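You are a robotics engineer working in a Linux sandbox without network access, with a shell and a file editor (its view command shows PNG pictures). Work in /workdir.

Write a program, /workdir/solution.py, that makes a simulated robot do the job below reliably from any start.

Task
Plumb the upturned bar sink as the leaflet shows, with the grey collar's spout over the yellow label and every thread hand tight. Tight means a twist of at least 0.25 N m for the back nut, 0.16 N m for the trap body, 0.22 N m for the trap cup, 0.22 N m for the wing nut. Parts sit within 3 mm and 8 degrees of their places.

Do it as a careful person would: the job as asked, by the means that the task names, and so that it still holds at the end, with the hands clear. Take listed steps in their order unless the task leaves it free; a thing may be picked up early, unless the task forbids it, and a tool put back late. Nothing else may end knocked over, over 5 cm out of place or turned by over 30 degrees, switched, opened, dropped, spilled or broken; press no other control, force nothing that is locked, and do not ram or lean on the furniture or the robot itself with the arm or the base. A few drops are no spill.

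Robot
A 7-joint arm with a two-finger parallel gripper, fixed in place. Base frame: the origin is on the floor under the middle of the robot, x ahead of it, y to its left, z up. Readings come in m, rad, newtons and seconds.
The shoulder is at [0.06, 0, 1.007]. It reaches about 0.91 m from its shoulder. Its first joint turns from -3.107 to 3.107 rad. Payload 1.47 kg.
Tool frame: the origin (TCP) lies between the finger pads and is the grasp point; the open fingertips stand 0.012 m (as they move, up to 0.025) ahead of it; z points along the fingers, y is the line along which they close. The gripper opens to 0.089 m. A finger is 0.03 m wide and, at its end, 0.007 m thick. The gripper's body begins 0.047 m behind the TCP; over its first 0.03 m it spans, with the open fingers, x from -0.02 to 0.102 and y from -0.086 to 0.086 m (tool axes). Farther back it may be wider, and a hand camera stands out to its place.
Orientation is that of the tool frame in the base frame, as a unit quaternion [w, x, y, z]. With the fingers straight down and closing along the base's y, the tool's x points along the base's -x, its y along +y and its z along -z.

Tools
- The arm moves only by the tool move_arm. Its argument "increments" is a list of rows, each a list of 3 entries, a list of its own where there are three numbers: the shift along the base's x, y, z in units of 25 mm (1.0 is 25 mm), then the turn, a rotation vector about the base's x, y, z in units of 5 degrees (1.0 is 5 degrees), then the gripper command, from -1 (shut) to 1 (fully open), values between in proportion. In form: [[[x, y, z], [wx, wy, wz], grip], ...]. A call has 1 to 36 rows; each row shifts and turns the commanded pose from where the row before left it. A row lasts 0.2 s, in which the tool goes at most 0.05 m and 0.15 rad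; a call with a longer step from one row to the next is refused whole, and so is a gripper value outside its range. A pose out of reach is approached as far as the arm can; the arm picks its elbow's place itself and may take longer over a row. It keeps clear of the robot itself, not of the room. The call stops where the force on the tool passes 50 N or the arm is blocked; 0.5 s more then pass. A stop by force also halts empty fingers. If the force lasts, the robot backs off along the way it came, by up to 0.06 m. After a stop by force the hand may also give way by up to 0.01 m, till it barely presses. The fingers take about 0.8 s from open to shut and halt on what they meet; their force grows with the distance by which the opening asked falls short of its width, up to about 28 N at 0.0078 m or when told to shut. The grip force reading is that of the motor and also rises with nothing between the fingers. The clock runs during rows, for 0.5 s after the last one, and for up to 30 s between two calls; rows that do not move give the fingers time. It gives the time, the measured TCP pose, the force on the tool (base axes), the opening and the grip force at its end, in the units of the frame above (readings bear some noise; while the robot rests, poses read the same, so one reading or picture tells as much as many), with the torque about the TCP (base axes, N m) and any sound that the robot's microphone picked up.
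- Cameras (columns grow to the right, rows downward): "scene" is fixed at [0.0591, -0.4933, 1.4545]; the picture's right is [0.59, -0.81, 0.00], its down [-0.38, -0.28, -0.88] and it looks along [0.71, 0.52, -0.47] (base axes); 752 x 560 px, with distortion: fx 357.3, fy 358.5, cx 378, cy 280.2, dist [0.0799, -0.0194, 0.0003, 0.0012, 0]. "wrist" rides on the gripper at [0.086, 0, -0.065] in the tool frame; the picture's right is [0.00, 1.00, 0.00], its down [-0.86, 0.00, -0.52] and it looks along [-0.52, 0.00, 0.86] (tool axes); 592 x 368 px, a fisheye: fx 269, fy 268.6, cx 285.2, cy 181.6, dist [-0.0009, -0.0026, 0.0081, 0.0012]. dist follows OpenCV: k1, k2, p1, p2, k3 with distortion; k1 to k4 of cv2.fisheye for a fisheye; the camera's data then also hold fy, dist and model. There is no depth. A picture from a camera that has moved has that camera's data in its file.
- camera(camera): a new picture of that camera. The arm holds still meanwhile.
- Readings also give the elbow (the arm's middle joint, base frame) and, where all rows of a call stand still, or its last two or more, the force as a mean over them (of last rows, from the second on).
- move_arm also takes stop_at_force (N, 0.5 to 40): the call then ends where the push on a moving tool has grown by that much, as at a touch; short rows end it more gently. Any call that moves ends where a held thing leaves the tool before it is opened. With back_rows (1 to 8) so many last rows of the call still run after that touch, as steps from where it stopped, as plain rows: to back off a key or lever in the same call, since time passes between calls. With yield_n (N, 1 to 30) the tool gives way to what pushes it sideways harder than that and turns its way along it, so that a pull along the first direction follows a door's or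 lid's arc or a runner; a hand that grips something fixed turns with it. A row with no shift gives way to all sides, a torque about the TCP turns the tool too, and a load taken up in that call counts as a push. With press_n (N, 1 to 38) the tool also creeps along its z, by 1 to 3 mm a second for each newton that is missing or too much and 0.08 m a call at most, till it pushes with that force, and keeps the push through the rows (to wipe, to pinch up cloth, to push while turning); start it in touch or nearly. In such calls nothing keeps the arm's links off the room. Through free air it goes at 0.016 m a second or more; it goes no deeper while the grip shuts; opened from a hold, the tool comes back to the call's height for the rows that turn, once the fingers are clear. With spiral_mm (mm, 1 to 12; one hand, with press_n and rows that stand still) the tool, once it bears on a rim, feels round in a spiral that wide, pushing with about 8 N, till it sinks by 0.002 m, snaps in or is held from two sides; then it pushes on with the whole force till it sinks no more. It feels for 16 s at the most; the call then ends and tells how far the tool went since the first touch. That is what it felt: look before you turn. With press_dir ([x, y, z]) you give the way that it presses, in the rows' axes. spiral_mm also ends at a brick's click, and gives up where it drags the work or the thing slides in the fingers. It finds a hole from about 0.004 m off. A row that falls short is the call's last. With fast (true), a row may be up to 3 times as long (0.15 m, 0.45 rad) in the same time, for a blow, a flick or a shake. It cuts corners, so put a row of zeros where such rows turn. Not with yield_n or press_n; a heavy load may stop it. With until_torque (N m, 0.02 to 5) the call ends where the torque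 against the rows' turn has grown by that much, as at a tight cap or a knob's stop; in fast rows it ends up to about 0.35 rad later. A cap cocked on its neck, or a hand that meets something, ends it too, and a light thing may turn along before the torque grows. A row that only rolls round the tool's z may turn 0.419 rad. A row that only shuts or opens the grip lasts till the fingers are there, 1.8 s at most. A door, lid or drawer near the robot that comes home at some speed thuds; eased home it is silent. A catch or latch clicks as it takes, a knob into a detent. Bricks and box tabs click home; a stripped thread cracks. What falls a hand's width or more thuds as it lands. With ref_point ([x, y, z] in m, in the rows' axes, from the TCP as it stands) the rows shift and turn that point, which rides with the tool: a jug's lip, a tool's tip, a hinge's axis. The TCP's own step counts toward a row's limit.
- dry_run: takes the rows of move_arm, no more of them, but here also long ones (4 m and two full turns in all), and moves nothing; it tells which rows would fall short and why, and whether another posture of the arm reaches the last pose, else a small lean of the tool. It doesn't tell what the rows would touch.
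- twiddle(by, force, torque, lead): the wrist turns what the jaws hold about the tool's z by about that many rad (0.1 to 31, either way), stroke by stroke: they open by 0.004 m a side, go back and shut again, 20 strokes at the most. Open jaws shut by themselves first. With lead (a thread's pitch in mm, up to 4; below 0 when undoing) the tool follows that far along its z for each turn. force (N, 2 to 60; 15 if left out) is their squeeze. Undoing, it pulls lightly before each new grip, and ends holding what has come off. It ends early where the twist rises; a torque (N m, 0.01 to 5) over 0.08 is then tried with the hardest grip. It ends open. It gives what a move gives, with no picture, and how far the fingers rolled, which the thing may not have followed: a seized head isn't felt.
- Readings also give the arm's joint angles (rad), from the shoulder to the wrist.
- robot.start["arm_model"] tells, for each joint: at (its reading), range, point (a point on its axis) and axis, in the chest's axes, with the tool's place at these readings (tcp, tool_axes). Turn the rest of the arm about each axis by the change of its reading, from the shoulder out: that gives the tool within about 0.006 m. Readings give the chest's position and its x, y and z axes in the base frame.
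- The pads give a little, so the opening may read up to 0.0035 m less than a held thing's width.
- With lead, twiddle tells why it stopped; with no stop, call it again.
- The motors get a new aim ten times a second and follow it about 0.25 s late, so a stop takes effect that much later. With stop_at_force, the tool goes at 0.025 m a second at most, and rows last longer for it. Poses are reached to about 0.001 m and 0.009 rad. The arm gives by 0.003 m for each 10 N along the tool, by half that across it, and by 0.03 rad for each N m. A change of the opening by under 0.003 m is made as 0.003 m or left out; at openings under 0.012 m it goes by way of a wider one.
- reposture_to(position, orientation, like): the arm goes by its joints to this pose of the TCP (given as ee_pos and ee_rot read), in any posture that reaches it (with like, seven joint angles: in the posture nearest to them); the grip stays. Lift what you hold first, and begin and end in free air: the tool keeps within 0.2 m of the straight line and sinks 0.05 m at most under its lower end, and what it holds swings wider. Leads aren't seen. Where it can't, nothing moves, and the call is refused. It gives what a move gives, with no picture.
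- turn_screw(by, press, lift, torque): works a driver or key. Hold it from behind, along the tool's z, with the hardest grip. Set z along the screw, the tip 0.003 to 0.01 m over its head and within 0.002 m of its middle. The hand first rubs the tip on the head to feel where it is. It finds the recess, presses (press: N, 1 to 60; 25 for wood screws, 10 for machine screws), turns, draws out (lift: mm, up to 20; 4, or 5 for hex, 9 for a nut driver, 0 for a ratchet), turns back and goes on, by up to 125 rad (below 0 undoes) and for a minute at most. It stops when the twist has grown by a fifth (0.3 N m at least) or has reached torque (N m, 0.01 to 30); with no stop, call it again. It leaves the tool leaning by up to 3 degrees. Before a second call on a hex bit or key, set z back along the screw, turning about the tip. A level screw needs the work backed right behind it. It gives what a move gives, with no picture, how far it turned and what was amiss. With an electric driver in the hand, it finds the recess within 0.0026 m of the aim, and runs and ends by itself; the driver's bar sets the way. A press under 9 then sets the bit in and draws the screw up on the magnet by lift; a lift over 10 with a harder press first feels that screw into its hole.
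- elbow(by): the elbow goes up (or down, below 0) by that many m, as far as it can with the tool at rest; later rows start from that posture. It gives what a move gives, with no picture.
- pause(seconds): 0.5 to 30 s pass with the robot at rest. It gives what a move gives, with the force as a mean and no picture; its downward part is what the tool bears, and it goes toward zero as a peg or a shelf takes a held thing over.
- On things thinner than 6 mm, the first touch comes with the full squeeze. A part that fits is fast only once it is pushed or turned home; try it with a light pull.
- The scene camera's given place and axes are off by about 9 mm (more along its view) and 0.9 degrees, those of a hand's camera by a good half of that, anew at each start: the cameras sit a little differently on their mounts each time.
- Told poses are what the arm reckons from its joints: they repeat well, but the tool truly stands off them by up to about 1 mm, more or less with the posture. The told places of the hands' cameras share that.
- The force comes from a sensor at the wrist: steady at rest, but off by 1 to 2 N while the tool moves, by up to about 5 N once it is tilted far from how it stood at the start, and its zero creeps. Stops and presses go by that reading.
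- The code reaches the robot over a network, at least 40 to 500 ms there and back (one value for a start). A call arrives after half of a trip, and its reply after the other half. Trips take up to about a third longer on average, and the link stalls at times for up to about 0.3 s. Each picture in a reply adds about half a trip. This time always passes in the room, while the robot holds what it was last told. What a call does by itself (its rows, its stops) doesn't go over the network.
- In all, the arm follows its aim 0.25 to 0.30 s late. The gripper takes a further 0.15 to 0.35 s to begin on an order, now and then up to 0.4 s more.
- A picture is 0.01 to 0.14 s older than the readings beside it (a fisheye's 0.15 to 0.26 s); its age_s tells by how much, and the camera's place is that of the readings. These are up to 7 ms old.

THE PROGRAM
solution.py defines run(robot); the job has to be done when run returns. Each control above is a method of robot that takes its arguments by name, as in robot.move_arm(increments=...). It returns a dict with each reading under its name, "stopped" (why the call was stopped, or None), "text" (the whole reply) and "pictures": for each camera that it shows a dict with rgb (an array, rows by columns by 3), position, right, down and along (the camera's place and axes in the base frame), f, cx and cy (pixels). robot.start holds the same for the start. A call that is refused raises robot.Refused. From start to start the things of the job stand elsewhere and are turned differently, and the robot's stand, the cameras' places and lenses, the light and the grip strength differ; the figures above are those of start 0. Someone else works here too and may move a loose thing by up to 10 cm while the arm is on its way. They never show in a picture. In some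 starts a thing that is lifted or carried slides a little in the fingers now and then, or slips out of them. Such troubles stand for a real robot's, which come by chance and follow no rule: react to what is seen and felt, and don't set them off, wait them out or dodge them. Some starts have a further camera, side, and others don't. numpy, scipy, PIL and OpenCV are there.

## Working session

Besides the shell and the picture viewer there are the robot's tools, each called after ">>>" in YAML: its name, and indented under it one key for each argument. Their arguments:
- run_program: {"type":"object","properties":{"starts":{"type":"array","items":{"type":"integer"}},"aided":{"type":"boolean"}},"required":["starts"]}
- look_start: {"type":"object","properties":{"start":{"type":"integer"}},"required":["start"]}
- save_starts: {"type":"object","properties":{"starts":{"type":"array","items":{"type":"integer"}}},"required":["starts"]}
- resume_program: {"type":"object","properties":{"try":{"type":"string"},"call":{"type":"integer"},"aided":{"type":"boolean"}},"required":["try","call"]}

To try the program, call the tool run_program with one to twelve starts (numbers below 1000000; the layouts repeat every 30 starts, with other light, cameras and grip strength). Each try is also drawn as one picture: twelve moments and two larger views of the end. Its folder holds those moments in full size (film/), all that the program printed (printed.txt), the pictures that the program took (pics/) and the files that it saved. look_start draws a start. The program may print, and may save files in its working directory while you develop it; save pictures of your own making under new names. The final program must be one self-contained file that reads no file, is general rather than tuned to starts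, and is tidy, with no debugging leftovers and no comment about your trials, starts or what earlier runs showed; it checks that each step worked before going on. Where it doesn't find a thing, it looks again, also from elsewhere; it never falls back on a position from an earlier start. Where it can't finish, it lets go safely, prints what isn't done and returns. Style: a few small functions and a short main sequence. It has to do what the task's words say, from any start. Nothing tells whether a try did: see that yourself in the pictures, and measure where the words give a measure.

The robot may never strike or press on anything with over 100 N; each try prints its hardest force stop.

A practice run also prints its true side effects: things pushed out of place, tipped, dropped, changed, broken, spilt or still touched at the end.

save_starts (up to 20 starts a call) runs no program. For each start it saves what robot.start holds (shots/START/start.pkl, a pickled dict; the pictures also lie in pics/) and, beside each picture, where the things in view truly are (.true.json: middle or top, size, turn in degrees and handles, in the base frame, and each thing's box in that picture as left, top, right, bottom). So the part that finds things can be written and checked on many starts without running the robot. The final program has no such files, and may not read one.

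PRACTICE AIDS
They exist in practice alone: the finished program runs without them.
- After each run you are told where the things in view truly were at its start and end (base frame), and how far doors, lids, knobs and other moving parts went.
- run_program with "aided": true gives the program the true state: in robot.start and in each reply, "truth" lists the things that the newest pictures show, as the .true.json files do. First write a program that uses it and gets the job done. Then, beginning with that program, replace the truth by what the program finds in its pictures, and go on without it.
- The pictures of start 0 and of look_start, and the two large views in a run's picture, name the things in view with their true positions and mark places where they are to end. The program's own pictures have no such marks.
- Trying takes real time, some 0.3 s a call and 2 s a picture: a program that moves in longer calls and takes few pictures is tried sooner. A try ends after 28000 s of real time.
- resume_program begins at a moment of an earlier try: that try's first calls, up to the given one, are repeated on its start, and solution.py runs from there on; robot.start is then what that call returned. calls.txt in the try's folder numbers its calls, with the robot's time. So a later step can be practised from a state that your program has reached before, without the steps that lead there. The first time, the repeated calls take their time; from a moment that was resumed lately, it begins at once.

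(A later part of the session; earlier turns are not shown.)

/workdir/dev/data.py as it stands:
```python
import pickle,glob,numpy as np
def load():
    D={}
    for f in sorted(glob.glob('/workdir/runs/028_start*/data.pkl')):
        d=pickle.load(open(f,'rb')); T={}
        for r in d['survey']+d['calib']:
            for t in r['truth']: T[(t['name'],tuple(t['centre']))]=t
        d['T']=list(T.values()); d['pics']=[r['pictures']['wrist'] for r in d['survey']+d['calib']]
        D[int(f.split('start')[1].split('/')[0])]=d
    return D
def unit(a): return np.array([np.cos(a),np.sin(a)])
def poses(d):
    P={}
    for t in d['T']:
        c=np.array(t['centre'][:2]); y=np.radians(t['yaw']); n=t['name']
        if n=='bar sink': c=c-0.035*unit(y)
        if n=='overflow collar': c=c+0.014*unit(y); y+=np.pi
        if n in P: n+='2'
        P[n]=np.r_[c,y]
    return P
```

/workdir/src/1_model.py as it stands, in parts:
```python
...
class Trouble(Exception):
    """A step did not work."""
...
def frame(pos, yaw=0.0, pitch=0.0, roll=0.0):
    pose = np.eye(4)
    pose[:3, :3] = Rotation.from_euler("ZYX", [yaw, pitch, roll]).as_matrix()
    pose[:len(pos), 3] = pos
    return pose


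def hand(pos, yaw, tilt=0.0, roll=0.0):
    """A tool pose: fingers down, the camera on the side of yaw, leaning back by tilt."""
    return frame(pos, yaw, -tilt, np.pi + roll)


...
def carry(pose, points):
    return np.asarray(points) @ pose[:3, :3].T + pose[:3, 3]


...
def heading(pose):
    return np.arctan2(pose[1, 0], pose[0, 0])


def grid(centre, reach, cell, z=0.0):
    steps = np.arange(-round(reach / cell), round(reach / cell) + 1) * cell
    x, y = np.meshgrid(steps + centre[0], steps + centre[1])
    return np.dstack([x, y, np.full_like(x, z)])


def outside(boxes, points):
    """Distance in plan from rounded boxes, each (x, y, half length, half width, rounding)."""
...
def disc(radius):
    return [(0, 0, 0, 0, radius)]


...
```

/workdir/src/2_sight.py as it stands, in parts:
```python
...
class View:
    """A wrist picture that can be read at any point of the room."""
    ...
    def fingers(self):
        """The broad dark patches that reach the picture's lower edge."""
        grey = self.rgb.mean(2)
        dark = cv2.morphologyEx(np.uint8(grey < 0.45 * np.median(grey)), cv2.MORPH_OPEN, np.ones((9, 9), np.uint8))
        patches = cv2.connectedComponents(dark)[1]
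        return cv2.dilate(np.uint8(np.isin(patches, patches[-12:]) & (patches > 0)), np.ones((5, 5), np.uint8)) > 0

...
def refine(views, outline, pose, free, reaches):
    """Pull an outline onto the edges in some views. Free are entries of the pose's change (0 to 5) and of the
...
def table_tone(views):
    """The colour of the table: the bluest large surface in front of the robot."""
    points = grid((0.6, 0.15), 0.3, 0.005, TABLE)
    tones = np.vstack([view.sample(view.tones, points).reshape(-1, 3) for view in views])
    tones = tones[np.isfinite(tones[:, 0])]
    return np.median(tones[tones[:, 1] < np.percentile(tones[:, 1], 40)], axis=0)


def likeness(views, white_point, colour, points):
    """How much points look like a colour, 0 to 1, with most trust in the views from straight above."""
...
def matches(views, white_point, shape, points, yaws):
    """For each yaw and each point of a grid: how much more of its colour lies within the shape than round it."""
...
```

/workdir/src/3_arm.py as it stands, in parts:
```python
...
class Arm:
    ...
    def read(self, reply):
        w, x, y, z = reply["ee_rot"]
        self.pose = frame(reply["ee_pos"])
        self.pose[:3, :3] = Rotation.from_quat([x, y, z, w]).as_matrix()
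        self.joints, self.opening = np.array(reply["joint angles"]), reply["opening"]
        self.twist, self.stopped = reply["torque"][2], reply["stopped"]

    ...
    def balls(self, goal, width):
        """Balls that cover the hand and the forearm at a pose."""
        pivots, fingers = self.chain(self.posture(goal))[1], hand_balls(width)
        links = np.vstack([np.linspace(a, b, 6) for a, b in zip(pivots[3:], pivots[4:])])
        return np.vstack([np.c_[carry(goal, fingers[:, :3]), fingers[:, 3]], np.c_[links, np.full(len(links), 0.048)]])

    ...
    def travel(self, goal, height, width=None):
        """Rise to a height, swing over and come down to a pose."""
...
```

```bash
cd /workdir/src && cat > 4_bench.py <<'E'

# ---------------------------------------------------------------- what lies where

SURVEY_HEIGHT = 1.04
SURVEY = [(0.45, 0, -0.45), (0.45, 0, 0.25), (0.45, 0, 0.9),            # radius, tilt, bearing
          (0.62, 0.54, 0.95), (0.62, 0.54, 0.48), (0.62, 0.54, 0), (0.62, 0.54, -0.5)]
CALIBRATION = [(0, -0.05, 0, 1.0), (-2, 0, 0.06, 1.0), (-2, 0, 0, 0.95),  # turn, ahead, aside, height
               (0, 0, 0, 0.95), (2, 0, 0, 0.95), (2, 0, -0.06, 1.0)]
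AREA = (0.6, 0.15), 0.6
SEARCH_ORDER = [WASHER, SEAL, *GASKETS, DISC, NUT, COLLAR, CUP, LYING_BODY, WING_NUT, TUBE]
PLAN, SPACE, MOUNT = [0, 1], [0, 1, 2], [6, 7, 8, 9, 10, 11]


class Bench:
    """The things on the table, as the wrist camera last showed them."""

    def __init__(self, arm):
        self.arm, self.mount = arm, np.zeros(6)
        self.poses, self.loose = {}, list(SEARCH_ORDER)
        self.skyline = 0.896
        self.views = self.white_point = None

    def look(self):
        return View(self.arm.robot.camera(camera="wrist")["pictures"]["wrist"], self.mount)

    def look_round(self, offset=0.0):
        self.views = []
        for radius, tilt, bearing in SURVEY:
            pos = carry(frame(self.arm.pivots[0, :2], bearing + offset), (radius, 0, SURVEY_HEIGHT))
            self.arm.travel(hand(pos, bearing + offset, tilt), SURVEY_HEIGHT)
            self.views.append(self.look())
        self.white_point = table_tone(self.views)

    def calibrate(self):
        """Learn how the camera sits on its mount from pictures of the sink."""
        sink, views = self.poses[SINK], []
        for turn, ahead, aside, z in CALIBRATION:
            yaw = self.arm.bearing(sink[:3, 3]) + turn
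            self.arm.travel(hand(carry(frame(sink[:2, 3], yaw), (ahead, -aside, z)), yaw), z)
            views.append(self.look())
        sink, _ = refine(views, np.vstack([TAIL_EDGE, LABEL_EDGE]), sink, PLAN + [5] + MOUNT, (0.01, 0.005))
        self.poses[SINK], share = refine(views, SINK.outline, sink, PLAN + [5] + MOUNT, (0.004, 0.002, 0.0012))
        if share < 0.3:
            raise Trouble("the sink's edges do not fit the pictures")

    def search(self, shape, ground=TABLE, cell=0.003, allowed=None, also=None):
        """The best place for a shape in the last look round: its score and pose."""
        points = grid(*AREA, cell, ground + shape.origin)
        yaws = np.arange(0, shape.period, 0.05 if cell > 0.004 else 0.1) if shape.period else [0]
        scores = sum(matches(self.views, self.white_point, s, points, yaws) for s in (shape, also) if s)
        if allowed:
            scores = scores * allowed(points)
        yaw, *cell_index = np.unravel_index(scores.argmax(), scores.shape)
        return scores.max(), frame(points[tuple(cell_index)], yaws[yaw])

    def gap(self, shape, points):
        return outside(shape.boxes, carry(inv(self.poses[shape]), points))

    def find_sink(self):
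        score, pose = self.search(SINK, cell=0.006, also=LABEL)
        if score < 0.3:
            raise Trouble("the sink is not in sight")
        self.poses[SINK] = refine(self.views, SINK.outline, pose, PLAN + [5], (0.008, 0.004, 0.002))[0]

    def find_furniture(self):
        """The leaflet, turned so that it leans away along its y, and the seal rest."""
        leaflet = self.search(LEAFLET, cell=0.006, allowed=lambda p: (self.gap(SINK, p) > 0.01) & (p[..., 0] > 0.6))[1]
        self.poses[LEAFLET] = leaflet @ frame((), np.pi * (leaflet[0, 1] < 0))
        earlier, self.poses[REST] = self.poses.get(REST), self.search(REST)[1]
        if earlier is not None:
            self.turn_rest(heading(earlier))

    def turn_rest(self, rails):
        rest = self.poses[REST]
        self.poses[REST] = rest @ frame((), np.round((rails - heading(rest)) / (np.pi / 2)) * np.pi / 2)

    def find_parts(self):
        """Find each loose part, on the table or on the rest, away from those found before it."""
        for part in self.loose:
            self.poses.pop(part, None)

        def free(points):
            taken = np.min([self.gap(shape, points) for shape in self.poses if shape is not REST], axis=0) < 0.008
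            behind = carry(inv(self.poses[LEAFLET]), points)
            return ~taken & ~((abs(behind[..., 0]) < 0.22) & (behind[..., 1] > 0))

        for part in self.loose:
            options = [self.search(part, allowed=lambda p: free(p) & (self.gap(REST, p) > 0))]
            if part.tips < 0 and not part.upright:
                options.append(self.search(part, RAILS, allowed=lambda p: free(p) & (self.gap(REST, p) < 0)))
            score, pose = max(options, key=lambda option: option[0])
            if score > 0.15:
                self.poses[part] = pose

    def survey(self, offset=0.0):
        self.look_round(offset)
        self.find_sink()
        if not self.mount.any():
            self.calibrate()
        first = REST not in self.poses
        self.find_furniture()
        self.find_parts()
        if first and all(part in self.poses for part in GASKETS):
            between = self.poses[GASKETS[0]] - self.poses[GASKETS[1]]
            self.turn_rest(np.arctan2(between[1, 3], between[0, 3]))

    def obstacles(self, but):
        """Upright prisms, each as a pose, a plan and the height of its top."""
        sink = self.poses[SINK]
        prisms = [(sink, BOWL.boxes, TABLE + BOWL.height), (sink, disc(0.062), self.skyline)]
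        prisms += [(self.poses[LEAFLET], [(0, 0.016 * k, 0.21, 0.012, 0)], TABLE + 0.023 * (k + 1)) for k in range(12)]
        return prisms + [(pose, shape.boxes, pose[2, 3] + shape.height) for shape, pose in self.poses.items() if shape not in but]

    def clearance(self, balls, but=()):
        """The least gap between some balls and the things on the table; the table counts for all but the fingers."""
        over_table = (balls[:, 2] - balls[:, 3] - TABLE)[balls[:, 3] > 0.02]
        return min(over_table.min(initial=1), *(prism_gap(balls, *prism) for prism in self.obstacles(but)))

    def open_places(self):
        """Bare places on the table within easy reach, the roomiest first."""
        points = grid(*AREA, 0.01, TABLE)
        bare = cv2.erode(likeness(self.views, self.white_point, "table", points), np.ones((11, 11), np.uint8)) > 0.5
        radius = norm(points[..., :2] - self.arm.pivots[0, :2], axis=-1)
        points = points[::3, ::3][(bare & (radius > 0.36) & (radius < 0.62))[::3, ::3]]
        room = np.min([outside(boxes, carry(inv(pose), points)) for pose, boxes, _ in self.obstacles(())], axis=0)
        way = norm(points - self.arm.pose[:3, 3], axis=1)
        return [points[i] for i in np.argsort(0.05 * way - np.minimum(room, 0.13)) if room[i] > 0.06]


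def prism_gap(balls, pose, boxes, top):
    side, above = outside(boxes, carry(inv(pose), balls[:, :3])), balls[:, 2] - top
    return np.min(np.where((side > 0) & (above > 0), np.hypot(side, above), np.maximum(side, above)) - balls[:, 3])

E
cat > /workdir/dev/build.py <<'E'
import glob,sys
s=''.join(open(f).read() for f in sorted(glob.glob('/workdir/src/[0-9]_*.py')))
open('/workdir/dev/sol.py','w').write(s)
if len(sys.argv)>1:
    for f in sys.argv[2:]: s+='\n\n'+open(f).read()
    open('/workdir/solution.py','w').write(s)
E
cat > /workdir/dev/t5.py <<'E'
from data import *
from sol import *
import sol,time
D=load(); C=pickle.load(open('cal.pkl','rb'))
class R:
    def __init__(s,d): s.start=d['start']; s.pics=list(d['pics'])
    def camera(s,camera): return {'pictures':{'wrist':s.pics.pop(0)}}
out={}
for s,d in D.items():
    arm=Arm(R(d)); arm.travel=lambda *a,**k:None; b=Bench(arm); t=time.time()
    P=poses(d); sc=[]; old=b.search
    def search(shape,*a,**k):
        r=old(shape,*a,**k); sc.append(f'{shape.name.split()[-1][:4]}{r[0]:.2f}'); return r
    b.search=search
    b.survey()
    q=P['trap body']; P['trap body']=np.r_[q[:2]-0.016*unit(np.array([np.cos(q[2]),np.sin(q[2])]))-0.037*np.array([-np.sin(q[2]),np.cos(q[2])]),q[2]+np.pi/2]
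    q=P['waste leaflet']; P['leaflet']=np.r_[q[:2]-0.085*np.array([-np.sin(q[2]),np.cos(q[2])]),q[2]]; P['sink']=P['bar sink']
    o=[]
    for sh,p in b.poses.items():
        ks=[k for k in P if k.rstrip('2') in sh.name]; k=min(ks,key=lambda k:norm(P[k][:2]-p[:2,3]))
        per=np.pi if sh is REST else 2*np.pi if sh is LEAFLET else sh.period
        o.append(f"{sh.name.split()[-1][:4]} {1000*norm(P[k][:2]-p[:2,3]):.0f}"+(f",{np.degrees((heading(p)-P[k][2]+per/2)%per-per/2):.0f}" if per else ''))
    print(s,len(b.poses),' '.join(o),'| mount',np.round((b.mount-C[s][:6])*1000,1),'t',round(time.time()-t,1),'places',len(b.open_places())); print('    ',*sc)
E
cd /workdir/dev && python3 build.py && time python3 t5.py
```

```text
30 14 sink 1,0 leaf 11,1 rest 2,2 wash 0 seal 1 gask 1 gask 1 disc 1 nut 3 coll 1,-3 cup 1 body 2,2 nut 1,-6 tube 4 | mount [ 0.1 -0.1  0.2 -0.5 -0.5  0.2] t 6.8 places 43
     sink1.18 leaf0.38 rest0.59 wash0.00 wash0.74 seal0.06 seal0.70 gask0.12 gask0.59 gask0.12 gask0.57 disc0.78 nut0.54 coll0.51 cup0.46 body0.60 nut0.43 tube0.38
32 14 sink 0,-0 leaf 7,-0 rest 1,2 wash 1 seal 2 gask 1 gask 2 disc 2 nut 1 coll 2,-3 cup 2 body 1,-2 nut 2,-2 tube 1 | mount [-0.   0.1  0.   0.8  0.2 -0.2] t 6.9 places 39
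     sink1.22 leaf0.41 rest0.60 wash0.03 wash0.73 seal0.07 seal0.67 gask0.16 gask0.64 gask0.16 gask0.60 disc0.75 nut0.57 coll0.49 cup0.55 body0.69 nut0.39 tube0.27
33 14 sink 0,-0 leaf 3,1 rest 1,-1 wash 1 seal 2 gask 1 gask 1 disc 3 nut 2 coll 1,-0 cup 2 body 1,-1 nut 4,5 tube 1 | mount [ 0.1 -0.1  0.3 -0.2 -0.3  0.3] t 6.6 places 57
     sink1.08 leaf0.44 rest0.61 wash0.02 wash0.71 seal0.06 seal0.59 gask0.17 gask0.54 gask0.17 gask0.49 disc0.77 nut0.35 coll0.50 cup0.53 body0.59 nut0.34 tube0.36
37 14 sink 1,0 leaf 2,-0 rest 3,-2 wash 2 seal 3 gask 3 gask 1 disc 1 nut 3 coll 3,-3 cup 1 body 2,-1 nut 2,-1 tube 3 | mount [-0.  -0.  -0.1 -0.1  0.   0.2] t 6.4 places 65
     sink1.19 leaf0.46 rest0.58 wash0.05 wash0.73 seal0.06 seal0.56 gask0.15 gask0.59 gask0.15 gask0.54 disc0.75 nut0.49 coll0.46 cup0.65 body0.62 nut0.40 tube0.32
38 14 sink 0,-1 leaf 5,-1 rest 4,0 wash 1 seal 1 gask 3 gask 3 disc 2 nut 3 coll 2,-2 cup 2 body 2,2 nut 2,-3 tube 1 | mount [-0.   0.1 -0.1  0.6  0.2 -0.3] t 6.2 places 48
     sink1.25 leaf0.45 rest0.59 wash0.11 wash0.72 seal0.06 seal0.67 gask0.12 gask0.59 gask0.12 gask0.58 disc0.79 nut0.55 coll0.48 cup0.58 body0.63 nut0.45 tube0.38
41 14 sink 0,-0 leaf 2,-0 rest 2,1 wash 0 seal 1 gask 1 gask 1 disc 1 nut 1 coll 1,1 cup 1 body 6,5 nut 2,-10 tube 2 | mount [ 0.   0.2  0.2  1.  -0.1  0.2] t 5.7 places 58
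     sink1.11 leaf0.42 rest0.59 wash0.00 wash0.71 seal0.06 seal0.70 gask0.14 gask0.60 gask0.14 gask0.57 disc0.72 nut0.61 coll0.47 cup0.44 body0.57 nut0.42 tube0.35
45 14 sink 0,0 leaf 8,-0 rest 1,1 wash 1 seal 2 gask 2 gask 2 disc 3 nut 3 coll 1,2 cup 0 body 1,3 nut 3,4 tube 1 | mount [-0.1 -0.3 -0.1 -1.6  0.4 -0.3] t 5.8 places 30
     sink1.10 leaf0.41 rest0.59 wash0.00 wash0.69 seal0.07 seal0.65 gask0.14 gask0.60 gask0.14 gask0.59 disc0.76 nut0.59 coll0.46 cup0.58 body0.67 nut0.38 tube0.31
47 14 sink 1,0 leaf 4,-0 rest 3,3 wash 2 seal 0 gask 2 gask 1 disc 3 nut 0 coll 3,2 cup 2 body 2,-0 nut 2,3 tube 2 | mount [-0.1  0.3  0.2  1.9  0.4 -0.4] t 5.6 places 66
     sink1.10 leaf0.42 rest0.56 wash0.02 wash0.72 seal0.05 seal0.71 gask0.14 gask0.58 gask0.14 gask0.57 disc0.72 nut0.59 coll0.50 cup0.52 body0.67 nut0.39 tube0.22
51 14 sink 1,0 leaf 10,1 rest 1,-1 wash 2 seal 2 gask 1 gask 0 disc 2 nut 4 coll 3,-1 cup 3 body 1,-0 nut 1,-1 tube 2 | mount [ 0.1 -0.  -0.4 -0.  -0.4  0.2] t 5.6 places 11
     sink1.18 leaf0.39 rest0.56 wash0.00 wash0.66 seal0.06 seal0.62 gask0.14 gask0.51 gask0.14 gask0.48 disc0.79 nut0.60 coll0.43 cup0.66 body0.70 nut0.38 tube0.45
55 14 sink 0,-0 leaf 4,1 rest 1,-3 wash 1 seal 1 gask 2 gask 1 disc 1 nut 2 coll 1,-1 cup 1 body 1,1 nut 1,-2 tube 2 | mount [ 0.   0.   0.1  0.  -0.3  0.4] t 5.5 places 42
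     sink1.16 leaf0.40 rest0.57 wash0.00 wash0.69 seal0.07 seal0.63 gask0.15 gask0.53 gask0.15 gask0.50 disc0.80 nut0.56 coll0.45 cup0.48 body0.65 nut0.42 tube0.39
58 14 sink 1,-0 leaf 4,1 rest 1,1 wash 1 seal 1 gask 1 gask 2 disc 1 nut 1 coll 1,1 cup 1 body 1,-3 nut 2,-2 tube 1 | mount [ 0.  -0.1  0.1 -0.3 -0.1 -0.2] t 5.4 places 35
     sink1.04 leaf0.40 rest0.60 wash0.00 wash0.69 seal0.06 seal0.64 gask0.18 gask0.45 gask0.18 gask0.45 disc0.65 nut0.52 coll0.47 cup0.58 body0.66 nut0.38 tube0.28
59 14 sink 1,-0 leaf 5,1 rest 2,-2 wash 1 seal 1 gask 1 gask 1 disc 1 nut 1 coll 1,-2 cup 1 body 1,2 nut 1,-3 tube 2 | mount [ 0.  -0.1  0.2 -0.3 -0.2  0.4] t 5.6 places 36
     sink1.17 leaf0.43 rest0.56 wash0.00 wash0.70 seal0.07 seal0.66 gask0.12 gask0.60 gask0.12 gask0.58 disc0.80 nut0.51 coll0.49 cup0.57 body0.64 nut0.33 tube0.30
real	1m12.966s
user	1m12.154s
sys	0m3.385s
```

```bash
cd /workdir; ls; ls src dev; wc -l src/*; cat src/1_model.py
```

```text
dev
pics
runs
shots
solution.py
src
start0
dev:
ba.py
base.py
build.py
cal.pkl
cam.py
d1.npy
d1b.npy
data.py
head.py
kin.py
lay.py
leaf.py
m2.py
m3.py
meas.py
sheet.py
sol.py
start1.py
t.py
t1.py
t2.py
t3.py
t4.py
t5.py
tab.py
v0.py
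v1.py
vis.py

src:
1_model.py
2_sight.py
3_arm.py
4_bench.py
  231 src/1_model.py
  127 src/2_sight.py
  166 src/3_arm.py
  133 src/4_bench.py
  657 total
"""Plumb an upturned bar sink as its leaflet shows, by the wrist camera and by touch.

Poses are 4 x 4 matrices in the base frame; lengths are in m, angles in rad.
"""
from dataclasses import dataclass
from itertools import product

import cv2
import numpy as np
from numpy.linalg import inv, norm
from scipy.optimize import least_squares
from scipy.spatial.transform import Rotation


class Trouble(Exception):
    """A step did not work."""


# ---------------------------------------------------------------- geometry

def frame(pos, yaw=0.0, pitch=0.0, roll=0.0):
    pose = np.eye(4)
    pose[:3, :3] = Rotation.from_euler("ZYX", [yaw, pitch, roll]).as_matrix()
    pose[:len(pos), 3] = pos
    return pose


def hand(pos, yaw, tilt=0.0, roll=0.0):
    """A tool pose: fingers down, the camera on the side of yaw, leaning back by tilt."""
    return frame(pos, yaw, -tilt, np.pi + roll)


def nudge(change):
    """The pose made of a shift and a rotation vector."""
    pose = frame(change[:3])
    pose[:3, :3] = Rotation.from_rotvec(change[3:]).as_matrix()
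    return pose


def raised(pose, by):
    return frame((0, 0, by)) @ pose


def carry(pose, points):
    return np.asarray(points) @ pose[:3, :3].T + pose[:3, 3]


def unit(vectors):
    return vectors / (norm(vectors, axis=-1, keepdims=True) + 1e-12)


def wrap(angle):
    return (angle + np.pi) % (2 * np.pi) - np.pi


def heading(pose):
    return np.arctan2(pose[1, 0], pose[0, 0])


def grid(centre, reach, cell, z=0.0):
    steps = np.arange(-round(reach / cell), round(reach / cell) + 1) * cell
    x, y = np.meshgrid(steps + centre[0], steps + centre[1])
    return np.dstack([x, y, np.full_like(x, z)])


def outside(boxes, points):
    """Distance in plan from rounded boxes, each (x, y, half length, half width, rounding)."""
    gaps = []
    for x, y, half_x, half_y, rounding in boxes:
        beyond = abs(points[..., :2] - (x, y)) - (half_x, half_y)
        gaps.append(norm(np.maximum(beyond, 0), axis=-1) + np.minimum(beyond.max(-1), 0) - rounding)
    return np.min(gaps, axis=0)


def disc(radius):
    return [(0, 0, 0, 0, radius)]


# An outline has one row for each point of an edge: the point, its tangent and the side that it is seen from.

def circle(radius, z, side=0):
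    """A level circle, seen from above (side 0), from outside (1) or from inside (-1)."""
    angles = np.linspace(0, 2 * np.pi, 60, endpoint=False)
    out = np.c_[np.cos(angles), np.sin(angles), 0 * angles]
    facing = side * out if side else np.tile((0, 0, 1), (len(out), 1))
    return np.hstack([radius * out + (0, 0, z), np.cross((0, 0, 1), out), facing])


def line(start, end, z, count):
    start, end = np.r_[start, z], np.r_[end, z]
    return np.hstack([np.linspace(start, end, count), np.tile([*unit(end - start), 0, 0, 1], (count, 1))])


def rectangle(x0, x1, half, z, corner, count):
    return np.vstack([line((x0 + corner, y), (x1 - corner, y), z, count) for y in (-half, half)]
                     + [line((x, corner - half), (x, half - corner), z, count) for x in (x0, x1)])


def ring(radius, bore, height):
    return np.vstack([circle(radius, height), circle(bore, height), circle(radius, 0, 1)])


def placed(outline, pose):
    rot = pose[:3, :3].T
    return np.hstack([carry(pose, outline[:, :3]), outline[:, 3:6] @ rot, outline[:, 6:] @ rot])


# ---------------------------------------------------------------- the things of the job

TABLE = 0.74
RAILS = 0.756

# Brightness, red over blue and green over both, as logarithms against the table's colour: middle and spread.
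COLOURS = {
    "table": ((0, 0, 0), (9, 0.12, 9)),
    "blue": ((0, -0.7, 0), (9, 0.3, 9)),
    "red": ((0, 1.15, -0.27), (9, 0.5, 0.14)),
    "brass": ((0, 1.1, 0.25), (9, 0.5, 0.12)),
    "yellow": ((0.2, 1.35, 0.44), (0.5, 0.5, 0.16)),
    "wood": ((0, 0.78, 0.06), (9, 0.25, 0.06)),
    "white": ((0.4, 0.3, 0), (0.7, 0.13, 0.08)),
    "steel": ((0.2, 0.27, 0), (9, 0.13, 0.08)),
    "grey": ((-0.2, 0.19, 0), (0.7, 0.09, 0.08)),
    "black": ((-0.9, 0.35, 0), (0.45, 0.3, 0.1)),
}


@dataclass(eq=False)
class Shape:
    """How a thing looks and what room it takes, in its own frame."""
    name: str
    colour: str
    boxes: list                 # its plan
    height: float
    levels: tuple = (0,)        # heights at which the plan is looked for
    bore: float = 0.0
    period: float = 0.0         # the turn after which it looks the same, 0 if round
    outline: np.ndarray = None
    origin: float = 0.0         # height of its frame over what it lies on


@dataclass(eq=False)
class Part(Shape):
    """A shape that is picked up."""
    width: float = 0.0          # between the fingers
    tips: float = 0.0           # height of the fingertips in its frame
    grip_x: float = 0.0
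    squeeze: float = 0.011      # by how much less than its width the fingers are told to shut
    soft: bool = False
    along: bool = False         # the fingers have to lie along its x
    upright: Shape = None       # what it becomes when stood on end


@dataclass
class Step:
    """Where a part goes. Heights are those of the part's foot."""
    part: Part
    post: float                 # place of the stud or the tail along the sink's x
    mouth: np.ndarray           # outline of what it goes over or into
    rim: float                  # height of that mouth
    rests: float                # where it stops when lowered
    seat: float                 # where it ends
    yaw: float = None           # its turn against the sink, if that matters
    turn: float = 0.0           # length of its thread
    twist: float = 0.0          # torque to tighten it to


def rubber(name, colour, bore, height):
    return Part(name, colour, disc(0.029), height, (height,), bore, outline=ring(0.029, bore, height),
                width=0.058, tips=-0.003, squeeze=0.02, soft=True)


LABEL_EDGE = rectangle(-0.069, -0.047, 0.02, 0.1002, 0.002, 10)
FLANGE_EDGE = rectangle(-0.1147, 0.1847, 0.1147, 0.0027, 0.03, 30)
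TAIL_EDGE = circle(0.01775, 0.156)
NECK_EDGE = np.vstack([circle(0.0227, 0.074), circle(0.0168, 0.074)])
BODY_EDGE = np.vstack([NECK_EDGE, circle(0.0285, 0.058, 1)])
TUBE_EDGE = np.vstack([circle(0.0159, 0.075), circle(0.01275, 0.075)])

SINK = Shape("sink", "steel", [(0.035, 0, 0.135, 0.1, 0.015)], 0.004, (0.003,), period=2 * np.pi,
             outline=np.vstack([TAIL_EDGE, LABEL_EDGE, FLANGE_EDGE]))
LABEL = Shape("label", "yellow", [(-0.058, 0, 0.011, 0.02, 0)], 0.1, (0.1,))
BOWL = Shape("bowl", "steel", [(0, 0, 0.05, 0.05, 0.05)], 0.1)
REST = Shape("seal rest", "wood", [(0, 0, 0.075, 0.075, 0)], 0.016, (0.008,), period=np.pi / 2)
LEAFLET = Shape("leaflet", "white", [(0, 0, 0.21, 0.011, 0)], 0.03, (0.01,), period=np.pi)

WASHER = Part("blue washer", "blue", disc(0.021), 0.004, (0.004,), 0.0045, outline=ring(0.021, 0.0045, 0.004),
              width=0.042, tips=-0.002, squeeze=0.003)
DISC = Part("clamp disc", "steel", disc(0.022), 0.009, (0.001, 0.009), outline=ring(0.022, 0.005, 0.009),
            width=0.044, tips=0.002)
WING_NUT = Part("wing nut", "brass", disc(0.009) + [(0, 0, 0.02, 0.002, 0)], 0.02, (0.005, 0.015), period=np.pi,
                outline=np.vstack([ring(0.009, 0.004, 0.01)] + [line((0.013 * x, y), (0.019 * x, y), 0.018, 6)
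                                                                for x in (-1, 1) for y in (-0.002, 0.002)]),
                width=0.018, tips=0.004, along=True)
GASKETS = [rubber(f"{which} black gasket", "black", 0.022, 0.005) for which in ("lower", "upper")]
COLLAR = Part("overflow collar", "grey", disc(0.028) + [(0.04, 0, 0.016, 0.0075, 0)], 0.018, (0.002, 0.016), 0.022,
              period=2 * np.pi, width=0.056, tips=0.004,
              outline=np.vstack([ring(0.028, 0.022, 0.018)]
                                + [line((0.034, y), (0.054, y), 0.009, 12) for y in (-0.0075, 0.0075)]))
NUT = Part("back nut", "white", disc(0.028), 0.012, (0.001, 0.012), 0.0215, outline=ring(0.027, 0.0212, 0.012),
           width=0.056, tips=0.0025)
BODY = Part("trap body", "white", disc(0.028) + [(0, -0.04, 0.015, 0.0205, 0)], 0.074, (0.03, 0.055),
            period=2 * np.pi, outline=BODY_EDGE, width=0.0453, tips=0.061)
LYING_BODY = Part("trap body", "white", [(0.029, 0, 0.029, 0.028, 0), (0.066, 0, 0.008, 0.0225, 0),
                                         (0.0425, -0.045, 0.015, 0.0155, 0)], 0.029, period=2 * np.pi,
                  outline=placed(BODY_EDGE, frame((), 0, np.pi / 2)), origin=0.028,
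                  width=0.0453, tips=-0.011, grip_x=0.076, along=True, upright=BODY)
SEAL = rubber("red seal", "red", 0.0235, 0.004)
TUBE = Part("dip tube", "grey", disc(0.016), 0.075, (0.002, 0.04, 0.075),
            outline=np.vstack([TUBE_EDGE, circle(0.0159, 0, 1)]), width=0.0318, tips=0.055)
CUP = Part("trap cup", "white", disc(0.029), 0.057, (0.002, 0.052), width=0.057, tips=0.035,
           outline=np.vstack([circle(0.0283, 0.052), circle(0.0283, 0, 1)]))

STUD = 0.145
ON_TAIL = dict(post=0, mouth=TAIL_EDGE, rim=0.896)
ON_STUD = dict(post=STUD, mouth=FLANGE_EDGE, rim=0.774)
ON_NECK = dict(post=0, mouth=placed(NECK_EDGE, frame((0, 0, 0.142))), rim=0.956)
STEPS = [
    Step(WASHER, **ON_STUD, rests=0.746, seat=0.744),
    Step(DISC, **ON_STUD, rests=0.748, seat=0.748),
    Step(WING_NUT, **ON_STUD, rests=0.7645, seat=0.757, turn=40.0, twist=0.32),
    Step(GASKETS[0], **ON_TAIL, rests=0.896, seat=0.840),
    Step(COLLAR, **ON_TAIL, rests=0.845, seat=0.845, yaw=np.pi),
    Step(GASKETS[1], **ON_TAIL, rests=0.896, seat=0.863),
    Step(NUT, **ON_TAIL, rests=0.875, seat=0.868, turn=18.5, twist=0.36),
    Step(BODY, **ON_TAIL, rests=0.889, seat=0.882, yaw=0.0, turn=18.5, twist=0.26),
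    Step(SEAL, **ON_NECK, rests=0.956, seat=0.940),
    Step(TUBE, **ON_NECK, rests=0.9065, seat=0.9065),
    Step(CUP, 0, placed(TUBE_EDGE, frame((0, 0, 0.1665))), 0.9815, rests=0.9535, seat=0.944, turn=18.5, twist=0.32),
]
```

```bash
cd /workdir; cat src/2_sight.py src/3_arm.py
```

```text
# ---------------------------------------------------------------- sight

class View:
    """A wrist picture that can be read at any point of the room."""

    def __init__(self, picture, mount):
        self.picture, self.mount = picture, mount
        self.told = frame(picture["position"])
        self.told[:3, :3] = Rotation.from_matrix(np.transpose([picture[k] for k in ("right", "down", "along")])).as_matrix()
        self.rgb = cv2.GaussianBlur(np.asarray(picture["rgb"], np.float32), (0, 0), 0.6)
        red, green, blue = np.log(self.rgb + 4).transpose(2, 0, 1)
        self.tones = np.dstack([(red + green + blue) / 3, red - blue, green - (red + blue) / 2])
        self.tones[self.fingers()] = np.nan

    @property
    def pose(self):
        return self.told @ nudge(self.mount)

    def fingers(self):
        """The broad dark patches that reach the picture's lower edge."""
        grey = self.rgb.mean(2)
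        dark = cv2.morphologyEx(np.uint8(grey < 0.45 * np.median(grey)), cv2.MORPH_OPEN, np.ones((9, 9), np.uint8))
        patches = cv2.connectedComponents(dark)[1]
        return cv2.dilate(np.uint8(np.isin(patches, patches[-12:]) & (patches > 0)), np.ones((5, 5), np.uint8)) > 0

    def sample(self, image, points):
        seen, lens = carry(inv(self.pose), points), self.picture
        radius = np.hypot(seen[..., 0], seen[..., 1]) + 1e-9
        angle = np.arctan2(radius, seen[..., 2])
        scale = angle * np.polyval([*lens["dist"][::-1], 1.0], angle ** 2) / radius
        columns = np.float32(lens["f"] * scale * seen[..., 0] + lens["cx"])
        rows = np.float32(lens["fy"] * scale * seen[..., 1] + lens["cy"])
        return cv2.remap(image, columns, rows, cv2.INTER_LINEAR, borderValue=(np.nan,) * 3)

    def facing(self, outline):
        return np.sum(outline[:, 6:] * unit(self.pose[:3, 3] - outline[:, :3]), axis=1) > 0.1

    def contrast(self, outline, shifts):
        """How sharply the colour changes across each point of an outline, for each of some shifts."""
        rays = outline[:, :3] - self.pose[:3, 3]
        pixel = unit(np.cross(outline[:, 3:6], rays)) * norm(rays, axis=1, keepdims=True) / self.picture["f"]
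        points, step = outline[:, None, :3] + shifts, 0.8 * pixel[:, None]
        return np.nan_to_num(norm(self.sample(self.rgb, points + step) - self.sample(self.rgb, points - step), axis=-1))

    def edges(self, outline, reach):
        """The sharpest edge near each point: the plane through it and the lens, and whether there is one."""
        rays = outline[:, :3] - self.pose[:3, 3]
        shifts = unit(np.cross(outline[:, 3:6], rays))[:, None] * np.linspace(-reach, reach, 41)[:, None]
        contrast = self.contrast(outline, shifts)
        best = contrast.argmax(1)
        planes = unit(np.cross(outline[:, 3:6], rays + shifts[np.arange(len(best)), best])) @ self.pose[:3, :3]
        return planes, (best > 0) & (best < 40) & (contrast.max(1) > 8) & self.facing(outline)


def refine(views, outline, pose, free, reaches):
    """Pull an outline onto the edges in some views. Free are entries of the pose's change (0 to 5) and of the
    camera's mount (6 to 11). Gives the pose and the share of the outline that lies on an edge."""
    mount = views[0].mount
    for reach in reaches:
        found = [view.edges(placed(outline, pose), reach) for view in views]

        def misses(values):
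            change = np.zeros(12)
            change[free] = values
            points = carry(pose @ nudge(change[:6]), outline[:, :3])
            pixels = [view.picture["f"] * np.sum(planes * unit(carry(inv(view.pose @ nudge(change[6:])), points)), 1)[ok]
                      for view, (planes, ok) in zip(views, found)]
            return np.concatenate([*pixels, 30 * values])

        best = least_squares(misses, np.zeros(len(free)), loss="cauchy", f_scale=max(0.4, 200 * reach), x_scale=0.001)
        change = np.zeros(12)
        change[free] = best.x
        pose = pose @ nudge(change[:6])
        mount += change[6:]
    in_sight = sum(np.sum(view.facing(placed(outline, pose))) for view in views)
    return pose, np.sum(abs(best.fun[:-len(free)]) < 0.8) / max(in_sight, 1)


def trace(view, outline, pose, free, reach=0.012):
    """Find an outline within reach of where it should be."""
    shifts = grid((0, 0), reach, 0.001).reshape(-1, 3)
    best = (-1, pose)
    for yaw in np.arange(-0.15, 0.16, 0.03) if 5 in free else [0]:
        turned = pose @ frame((), yaw)
        seen = placed(outline, turned)
        support = np.sqrt(np.minimum(view.contrast(seen[view.facing(seen)], shifts), 60)).mean(0)
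        if support.max() > best[0]:
            best = support.max(), frame(shifts[support.argmax()]) @ turned
    return refine([view], outline, best[1], free, (0.0013, 0.001, 0.001))


def table_tone(views):
    """The colour of the table: the bluest large surface in front of the robot."""
    points = grid((0.6, 0.15), 0.3, 0.005, TABLE)
    tones = np.vstack([view.sample(view.tones, points).reshape(-1, 3) for view in views])
    tones = tones[np.isfinite(tones[:, 0])]
    return np.median(tones[tones[:, 1] < np.percentile(tones[:, 1], 40)], axis=0)


def likeness(views, white_point, colour, points):
    """How much points look like a colour, 0 to 1, with most trust in the views from straight above."""
    middle, spread = COLOURS[colour]
    total, weights = 0.0, 0.02
    for view in views:
        like = np.exp(-np.sum(((view.sample(view.tones, points) - white_point - middle) / spread) ** 2, axis=-1) ** 2)
        weight = np.isfinite(like) * unit(view.pose[:3, 3] - points)[..., 2] ** 4
        total, weights = total + weight * np.nan_to_num(like), weights + weight
    return total / weights


def matches(views, white_point, shape, points, yaws):
    """For each yaw and each point of a grid: how much more of its colour lies within the shape than round it."""
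    cell = points[0, 1, 0] - points[0, 0, 0]
    band = max(0.007, 3 * cell)
    seen = np.mean([likeness(views, white_point, shape.colour, points + (0, 0, z)) for z in shape.levels], axis=0)
    near = grid((0, 0), max(np.hypot(abs(x) + a, abs(y) + b) + r for x, y, a, b, r in shape.boxes) + band, cell)
    scores = []
    for yaw in yaws:
        gap = outside(shape.boxes, carry(frame((), -yaw), near))
        if shape.bore:
            gap = np.maximum(gap, shape.bore - norm(near, axis=-1))
        face = np.clip(0.5 - gap / cell, 0, 1)
        rim = np.clip(0.5 - (gap - band) / cell, 0, 1) - face
        scores.append(cv2.filter2D(seen, -1, face / face.sum() - rim / rim.sum(), borderType=cv2.BORDER_CONSTANT))
    return np.array(scores)


# ---------------------------------------------------------------- the arm

WRIST_LIMIT = 2.9       # of the last joint, either way
CROSSING = 0.56         # the wrist keeps within this radius while the arm swings round


def tip(width):
    """How far the fingertips stand ahead of the TCP at an opening."""
    return np.sqrt(0.055 ** 2 - (width / 2 - 0.009) ** 2) - 0.0297


def hand_balls(width):
    """Balls that cover the fingers, the gripper and the camera: middle in the tool frame, and radius."""
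    finger = [(x, width / 2 + y, z, radius) for x in (-0.011, 0, 0.011) for y, z, radius in (
        (0.004, tip(width) - 0.004, 0.004), (0.006, tip(width) - 0.018, 0.007), (0.013, -0.02, 0.012), (0.029, -0.04, 0.013))]
    body = [(0, 0.035, -0.075, 0.03), (0, 0, -0.13, 0.045), (0.045, 0, -0.1, 0.025), (0.086, 0, -0.085, 0.027)]
    return np.vstack([np.array(finger + body) * (1, side, 1, 1) for side in (1, -1)])


class Arm:
    """The robot, with the pose that it was last told (aim) and the one that it reads (pose)."""

    def __init__(self, robot):
        self.robot, start = robot, robot.start
        model, chest = start["arm_model"], frame(start["chest position"])
        chest[:3, :3] = np.transpose(start["chest axes"])
        self.zero, self.limits = np.array(model["at"]), np.array(model["range"]).T
        self.pivots, self.axes = carry(chest, model["point"]), unit(np.array(model["axis"]) @ chest[:3, :3].T)
        self.tool = frame(carry(chest, model["tcp"]))
        self.tool[:3, :3] = chest[:3, :3] @ np.transpose(model["tool_axes"])
        self.width = start["opening"]
        self.read(start)
        self.aim = self.pose

    def read(self, reply):
        w, x, y, z = reply["ee_rot"]
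        self.pose = frame(reply["ee_pos"])
        self.pose[:3, :3] = Rotation.from_quat([x, y, z, w]).as_matrix()
        self.joints, self.opening = np.array(reply["joint angles"]), reply["opening"]
        self.twist, self.stopped = reply["torque"][2], reply["stopped"]

    def chain(self, joints):
        """The tool's pose, and each joint's pivot and axis."""
        pose, pivots, axes = np.eye(4), [], []
        turns = Rotation.from_rotvec(self.axes * (joints - self.zero)[:, None]).as_matrix()
        for turn, pivot, axis in zip(turns, self.pivots, self.axes):
            pivots.append(carry(pose, pivot))
            axes.append(pose[:3, :3] @ axis)
            pose = pose @ np.vstack([np.c_[turn, pivot - turn @ pivot], (0, 0, 0, 1)])
        return pose @ self.tool, np.array(pivots), np.array(axes)

    def bearing(self, pos):
        return np.arctan2(*(pos[:2] - self.pivots[0, :2])[::-1])

    def outwards(self, pose, by):
        return frame(by * unit(pose[:2, 3] - self.pivots[0, :2])) @ pose

    def posture(self, goal):
        """Joint angles for a pose with the elbow up, or None."""
        bearing = self.bearing(goal[:3, 3])
        side = np.sign(np.sin(np.arctan2(goal[1, 2], goal[0, 2]) - bearing))
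        joints = np.array([bearing, 0.3, 0, 1.5, 0, 1, wrap(bearing - heading(goal))] if goal[2, 2] < -0.3 else
                          [bearing - 0.5 * side, 0.6, 0, 2.1, 1.6 * side, 1.6, -2.8 * side])
        for _ in range(40):
            pose, pivots, axes = self.chain(joints)
            error = np.r_[(goal - pose)[:3, 3], 0.3 * Rotation.from_matrix(goal[:3, :3] @ pose[:3, :3].T).as_rotvec()]
            if norm(error) < 0.0005:
                return joints
            rates = np.r_[np.cross(axes, pose[:3, 3] - pivots).T, 0.3 * axes.T] * (1, 1, 0, 1, 1, 1, 1)
            change = rates.T @ np.linalg.solve(rates @ rates.T + 1e-4 * np.eye(6), error)
            joints = np.clip(joints + change * min(1, 0.4 / abs(change).max()), *self.limits)
        return None

    def reaches(self, goal):
        """Whether a pose can be held with something to spare in the arm's length and in the wrist."""
        joints = self.posture(self.outwards(goal, 0.008))
        return joints is not None and abs(joints[6]) < WRIST_LIMIT + 0.05 and joints[5] > 0.3

    def balls(self, goal, width):
        """Balls that cover the hand and the forearm at a pose."""
        pivots, fingers = self.chain(self.posture(goal))[1], hand_balls(width)
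        links = np.vstack([np.linspace(a, b, 6) for a, b in zip(pivots[3:], pivots[4:])])
        return np.vstack([np.c_[carry(goal, fingers[:, :3]), fingers[:, 3]], np.c_[links, np.full(len(links), 0.048)]])

    def send(self, shift, turn, count, still=0, **options):
        """Shift and turn the aim in equal rows. Tells whether the call was stopped."""
        grip = float(np.clip(self.width / 0.0444 - 1, -1, 1))
        row = [(np.array(shift) / count / 0.025).tolist(), (np.degrees(turn) / count / 5).tolist(), grip]
        self.read(self.robot.move_arm(increments=[row] * count + [[[0, 0, 0], [0, 0, 0], grip]] * still, **options))
        rot, self.aim = Rotation.from_rotvec(turn).as_matrix() @ self.aim[:3, :3], frame(self.aim[:3, 3] + shift)
        self.aim[:3, :3] = rot
        if self.stopped or "press_n" in options:
            self.aim = self.pose
        return bool(self.stopped)

    def go(self, goal, width=None, step=0.04, still=0, **options):
        """Move straight to a pose. Tells whether the call was stopped."""
        self.width = self.width if width is None else width
        shift, turn = (goal - self.aim)[:3, 3], Rotation.from_matrix(goal[:3, :3] @ self.aim[:3, :3].T).as_rotvec()
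        count = int(np.clip(np.ceil(max(norm(shift) / step, norm(turn) / 0.13)), 1, 36 - still))
        return self.send(shift, turn, count, still, **options)

    def move(self, goal, width=None, **options):
        """Move straight through free air."""
        if self.go(goal, width, **options) or norm((goal - self.pose)[:3, 3]) > 0.008:
            self.aim = self.pose
            raise Trouble(f"the hand did not get through ({self.stopped})")

    def feel(self, goal, force=4.0, step=0.003):
        """Move slowly until the pose or a touch. Tells whether it touched."""
        return self.go(goal, step=step, stop_at_force=force)

    def grip(self, width):
        self.go(self.aim, width, still=2)

    def roll(self, angle, rate=0.4, **options):
        """Turn the upright hand clockwise as seen from above, by rate in each row. Gives how far it went."""
        before = self.joints[6]
        self.send((0, 0, 0), (0, 0, -angle), int(np.clip(np.ceil(abs(angle) / rate), 1, 36)), **options)
        return self.joints[6] - before

    def settle(self, goal, point):
        """Creep until a point that rides with the tool stands where it does at the goal."""
        for _ in range(4):
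            error = carry(goal, point) - carry(self.pose, point)
            if norm(error[:2]) < 0.0003:
                break
            self.send(error, (0, 0, 0), 1, still=1)
        self.aim = goal

    def way_up(self, pose, height):
        """Poses that lead from a pose up to a height, drawing in as far as the arm's length asks."""
        way = [pose]
        while way[-1][2, 3] < height - 0.001:
            near_limit = self.posture(self.outwards(way[-1], 0.1)) is None
            above = raised(way[-1], min(height - way[-1][2, 3], 0.07 if near_limit else 1))
            way.append(next((p for p in (self.outwards(above, -by) for by in np.arange(0, 0.12, 0.01))
                             if self.posture(self.outwards(p, 0.008)) is not None), above))
        wrist = norm(carry(way[-1], (0, 0, -0.2))[:2] - self.pivots[0, :2])
        return way[1:] + [self.outwards(way[-1], CROSSING - wrist)] * int(wrist > CROSSING + 0.005)

    def swing(self, goal):
        """Go to a pose by the joints, with the elbow up."""
        joints = self.posture(goal)
        if joints is None:
            raise Trouble("a pose is out of reach")
        x, y, z, w = Rotation.from_matrix(goal[:3, :3]).as_quat()
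        try:
            self.read(self.robot.reposture_to(position=goal[:3, 3].tolist(), orientation=[w, x, y, z], like=joints.tolist()))
        except self.robot.Refused as refusal:
            raise Trouble(f"a move was refused ({refusal})") from None
        self.aim = self.pose if self.stopped else goal
        if self.stopped:
            raise Trouble(f"a move was stopped ({self.stopped})")

    def travel(self, goal, height, width=None):
        """Rise to a height, swing over and come down to a pose."""
        for pose in self.way_up(self.aim, height):
            self.move(pose)
        first, *rest = [goal, *self.way_up(goal, height)][::-1]
        self.swing(first)
        for pose in rest:
            self.move(pose, width)
        self.move(goal, width)
```

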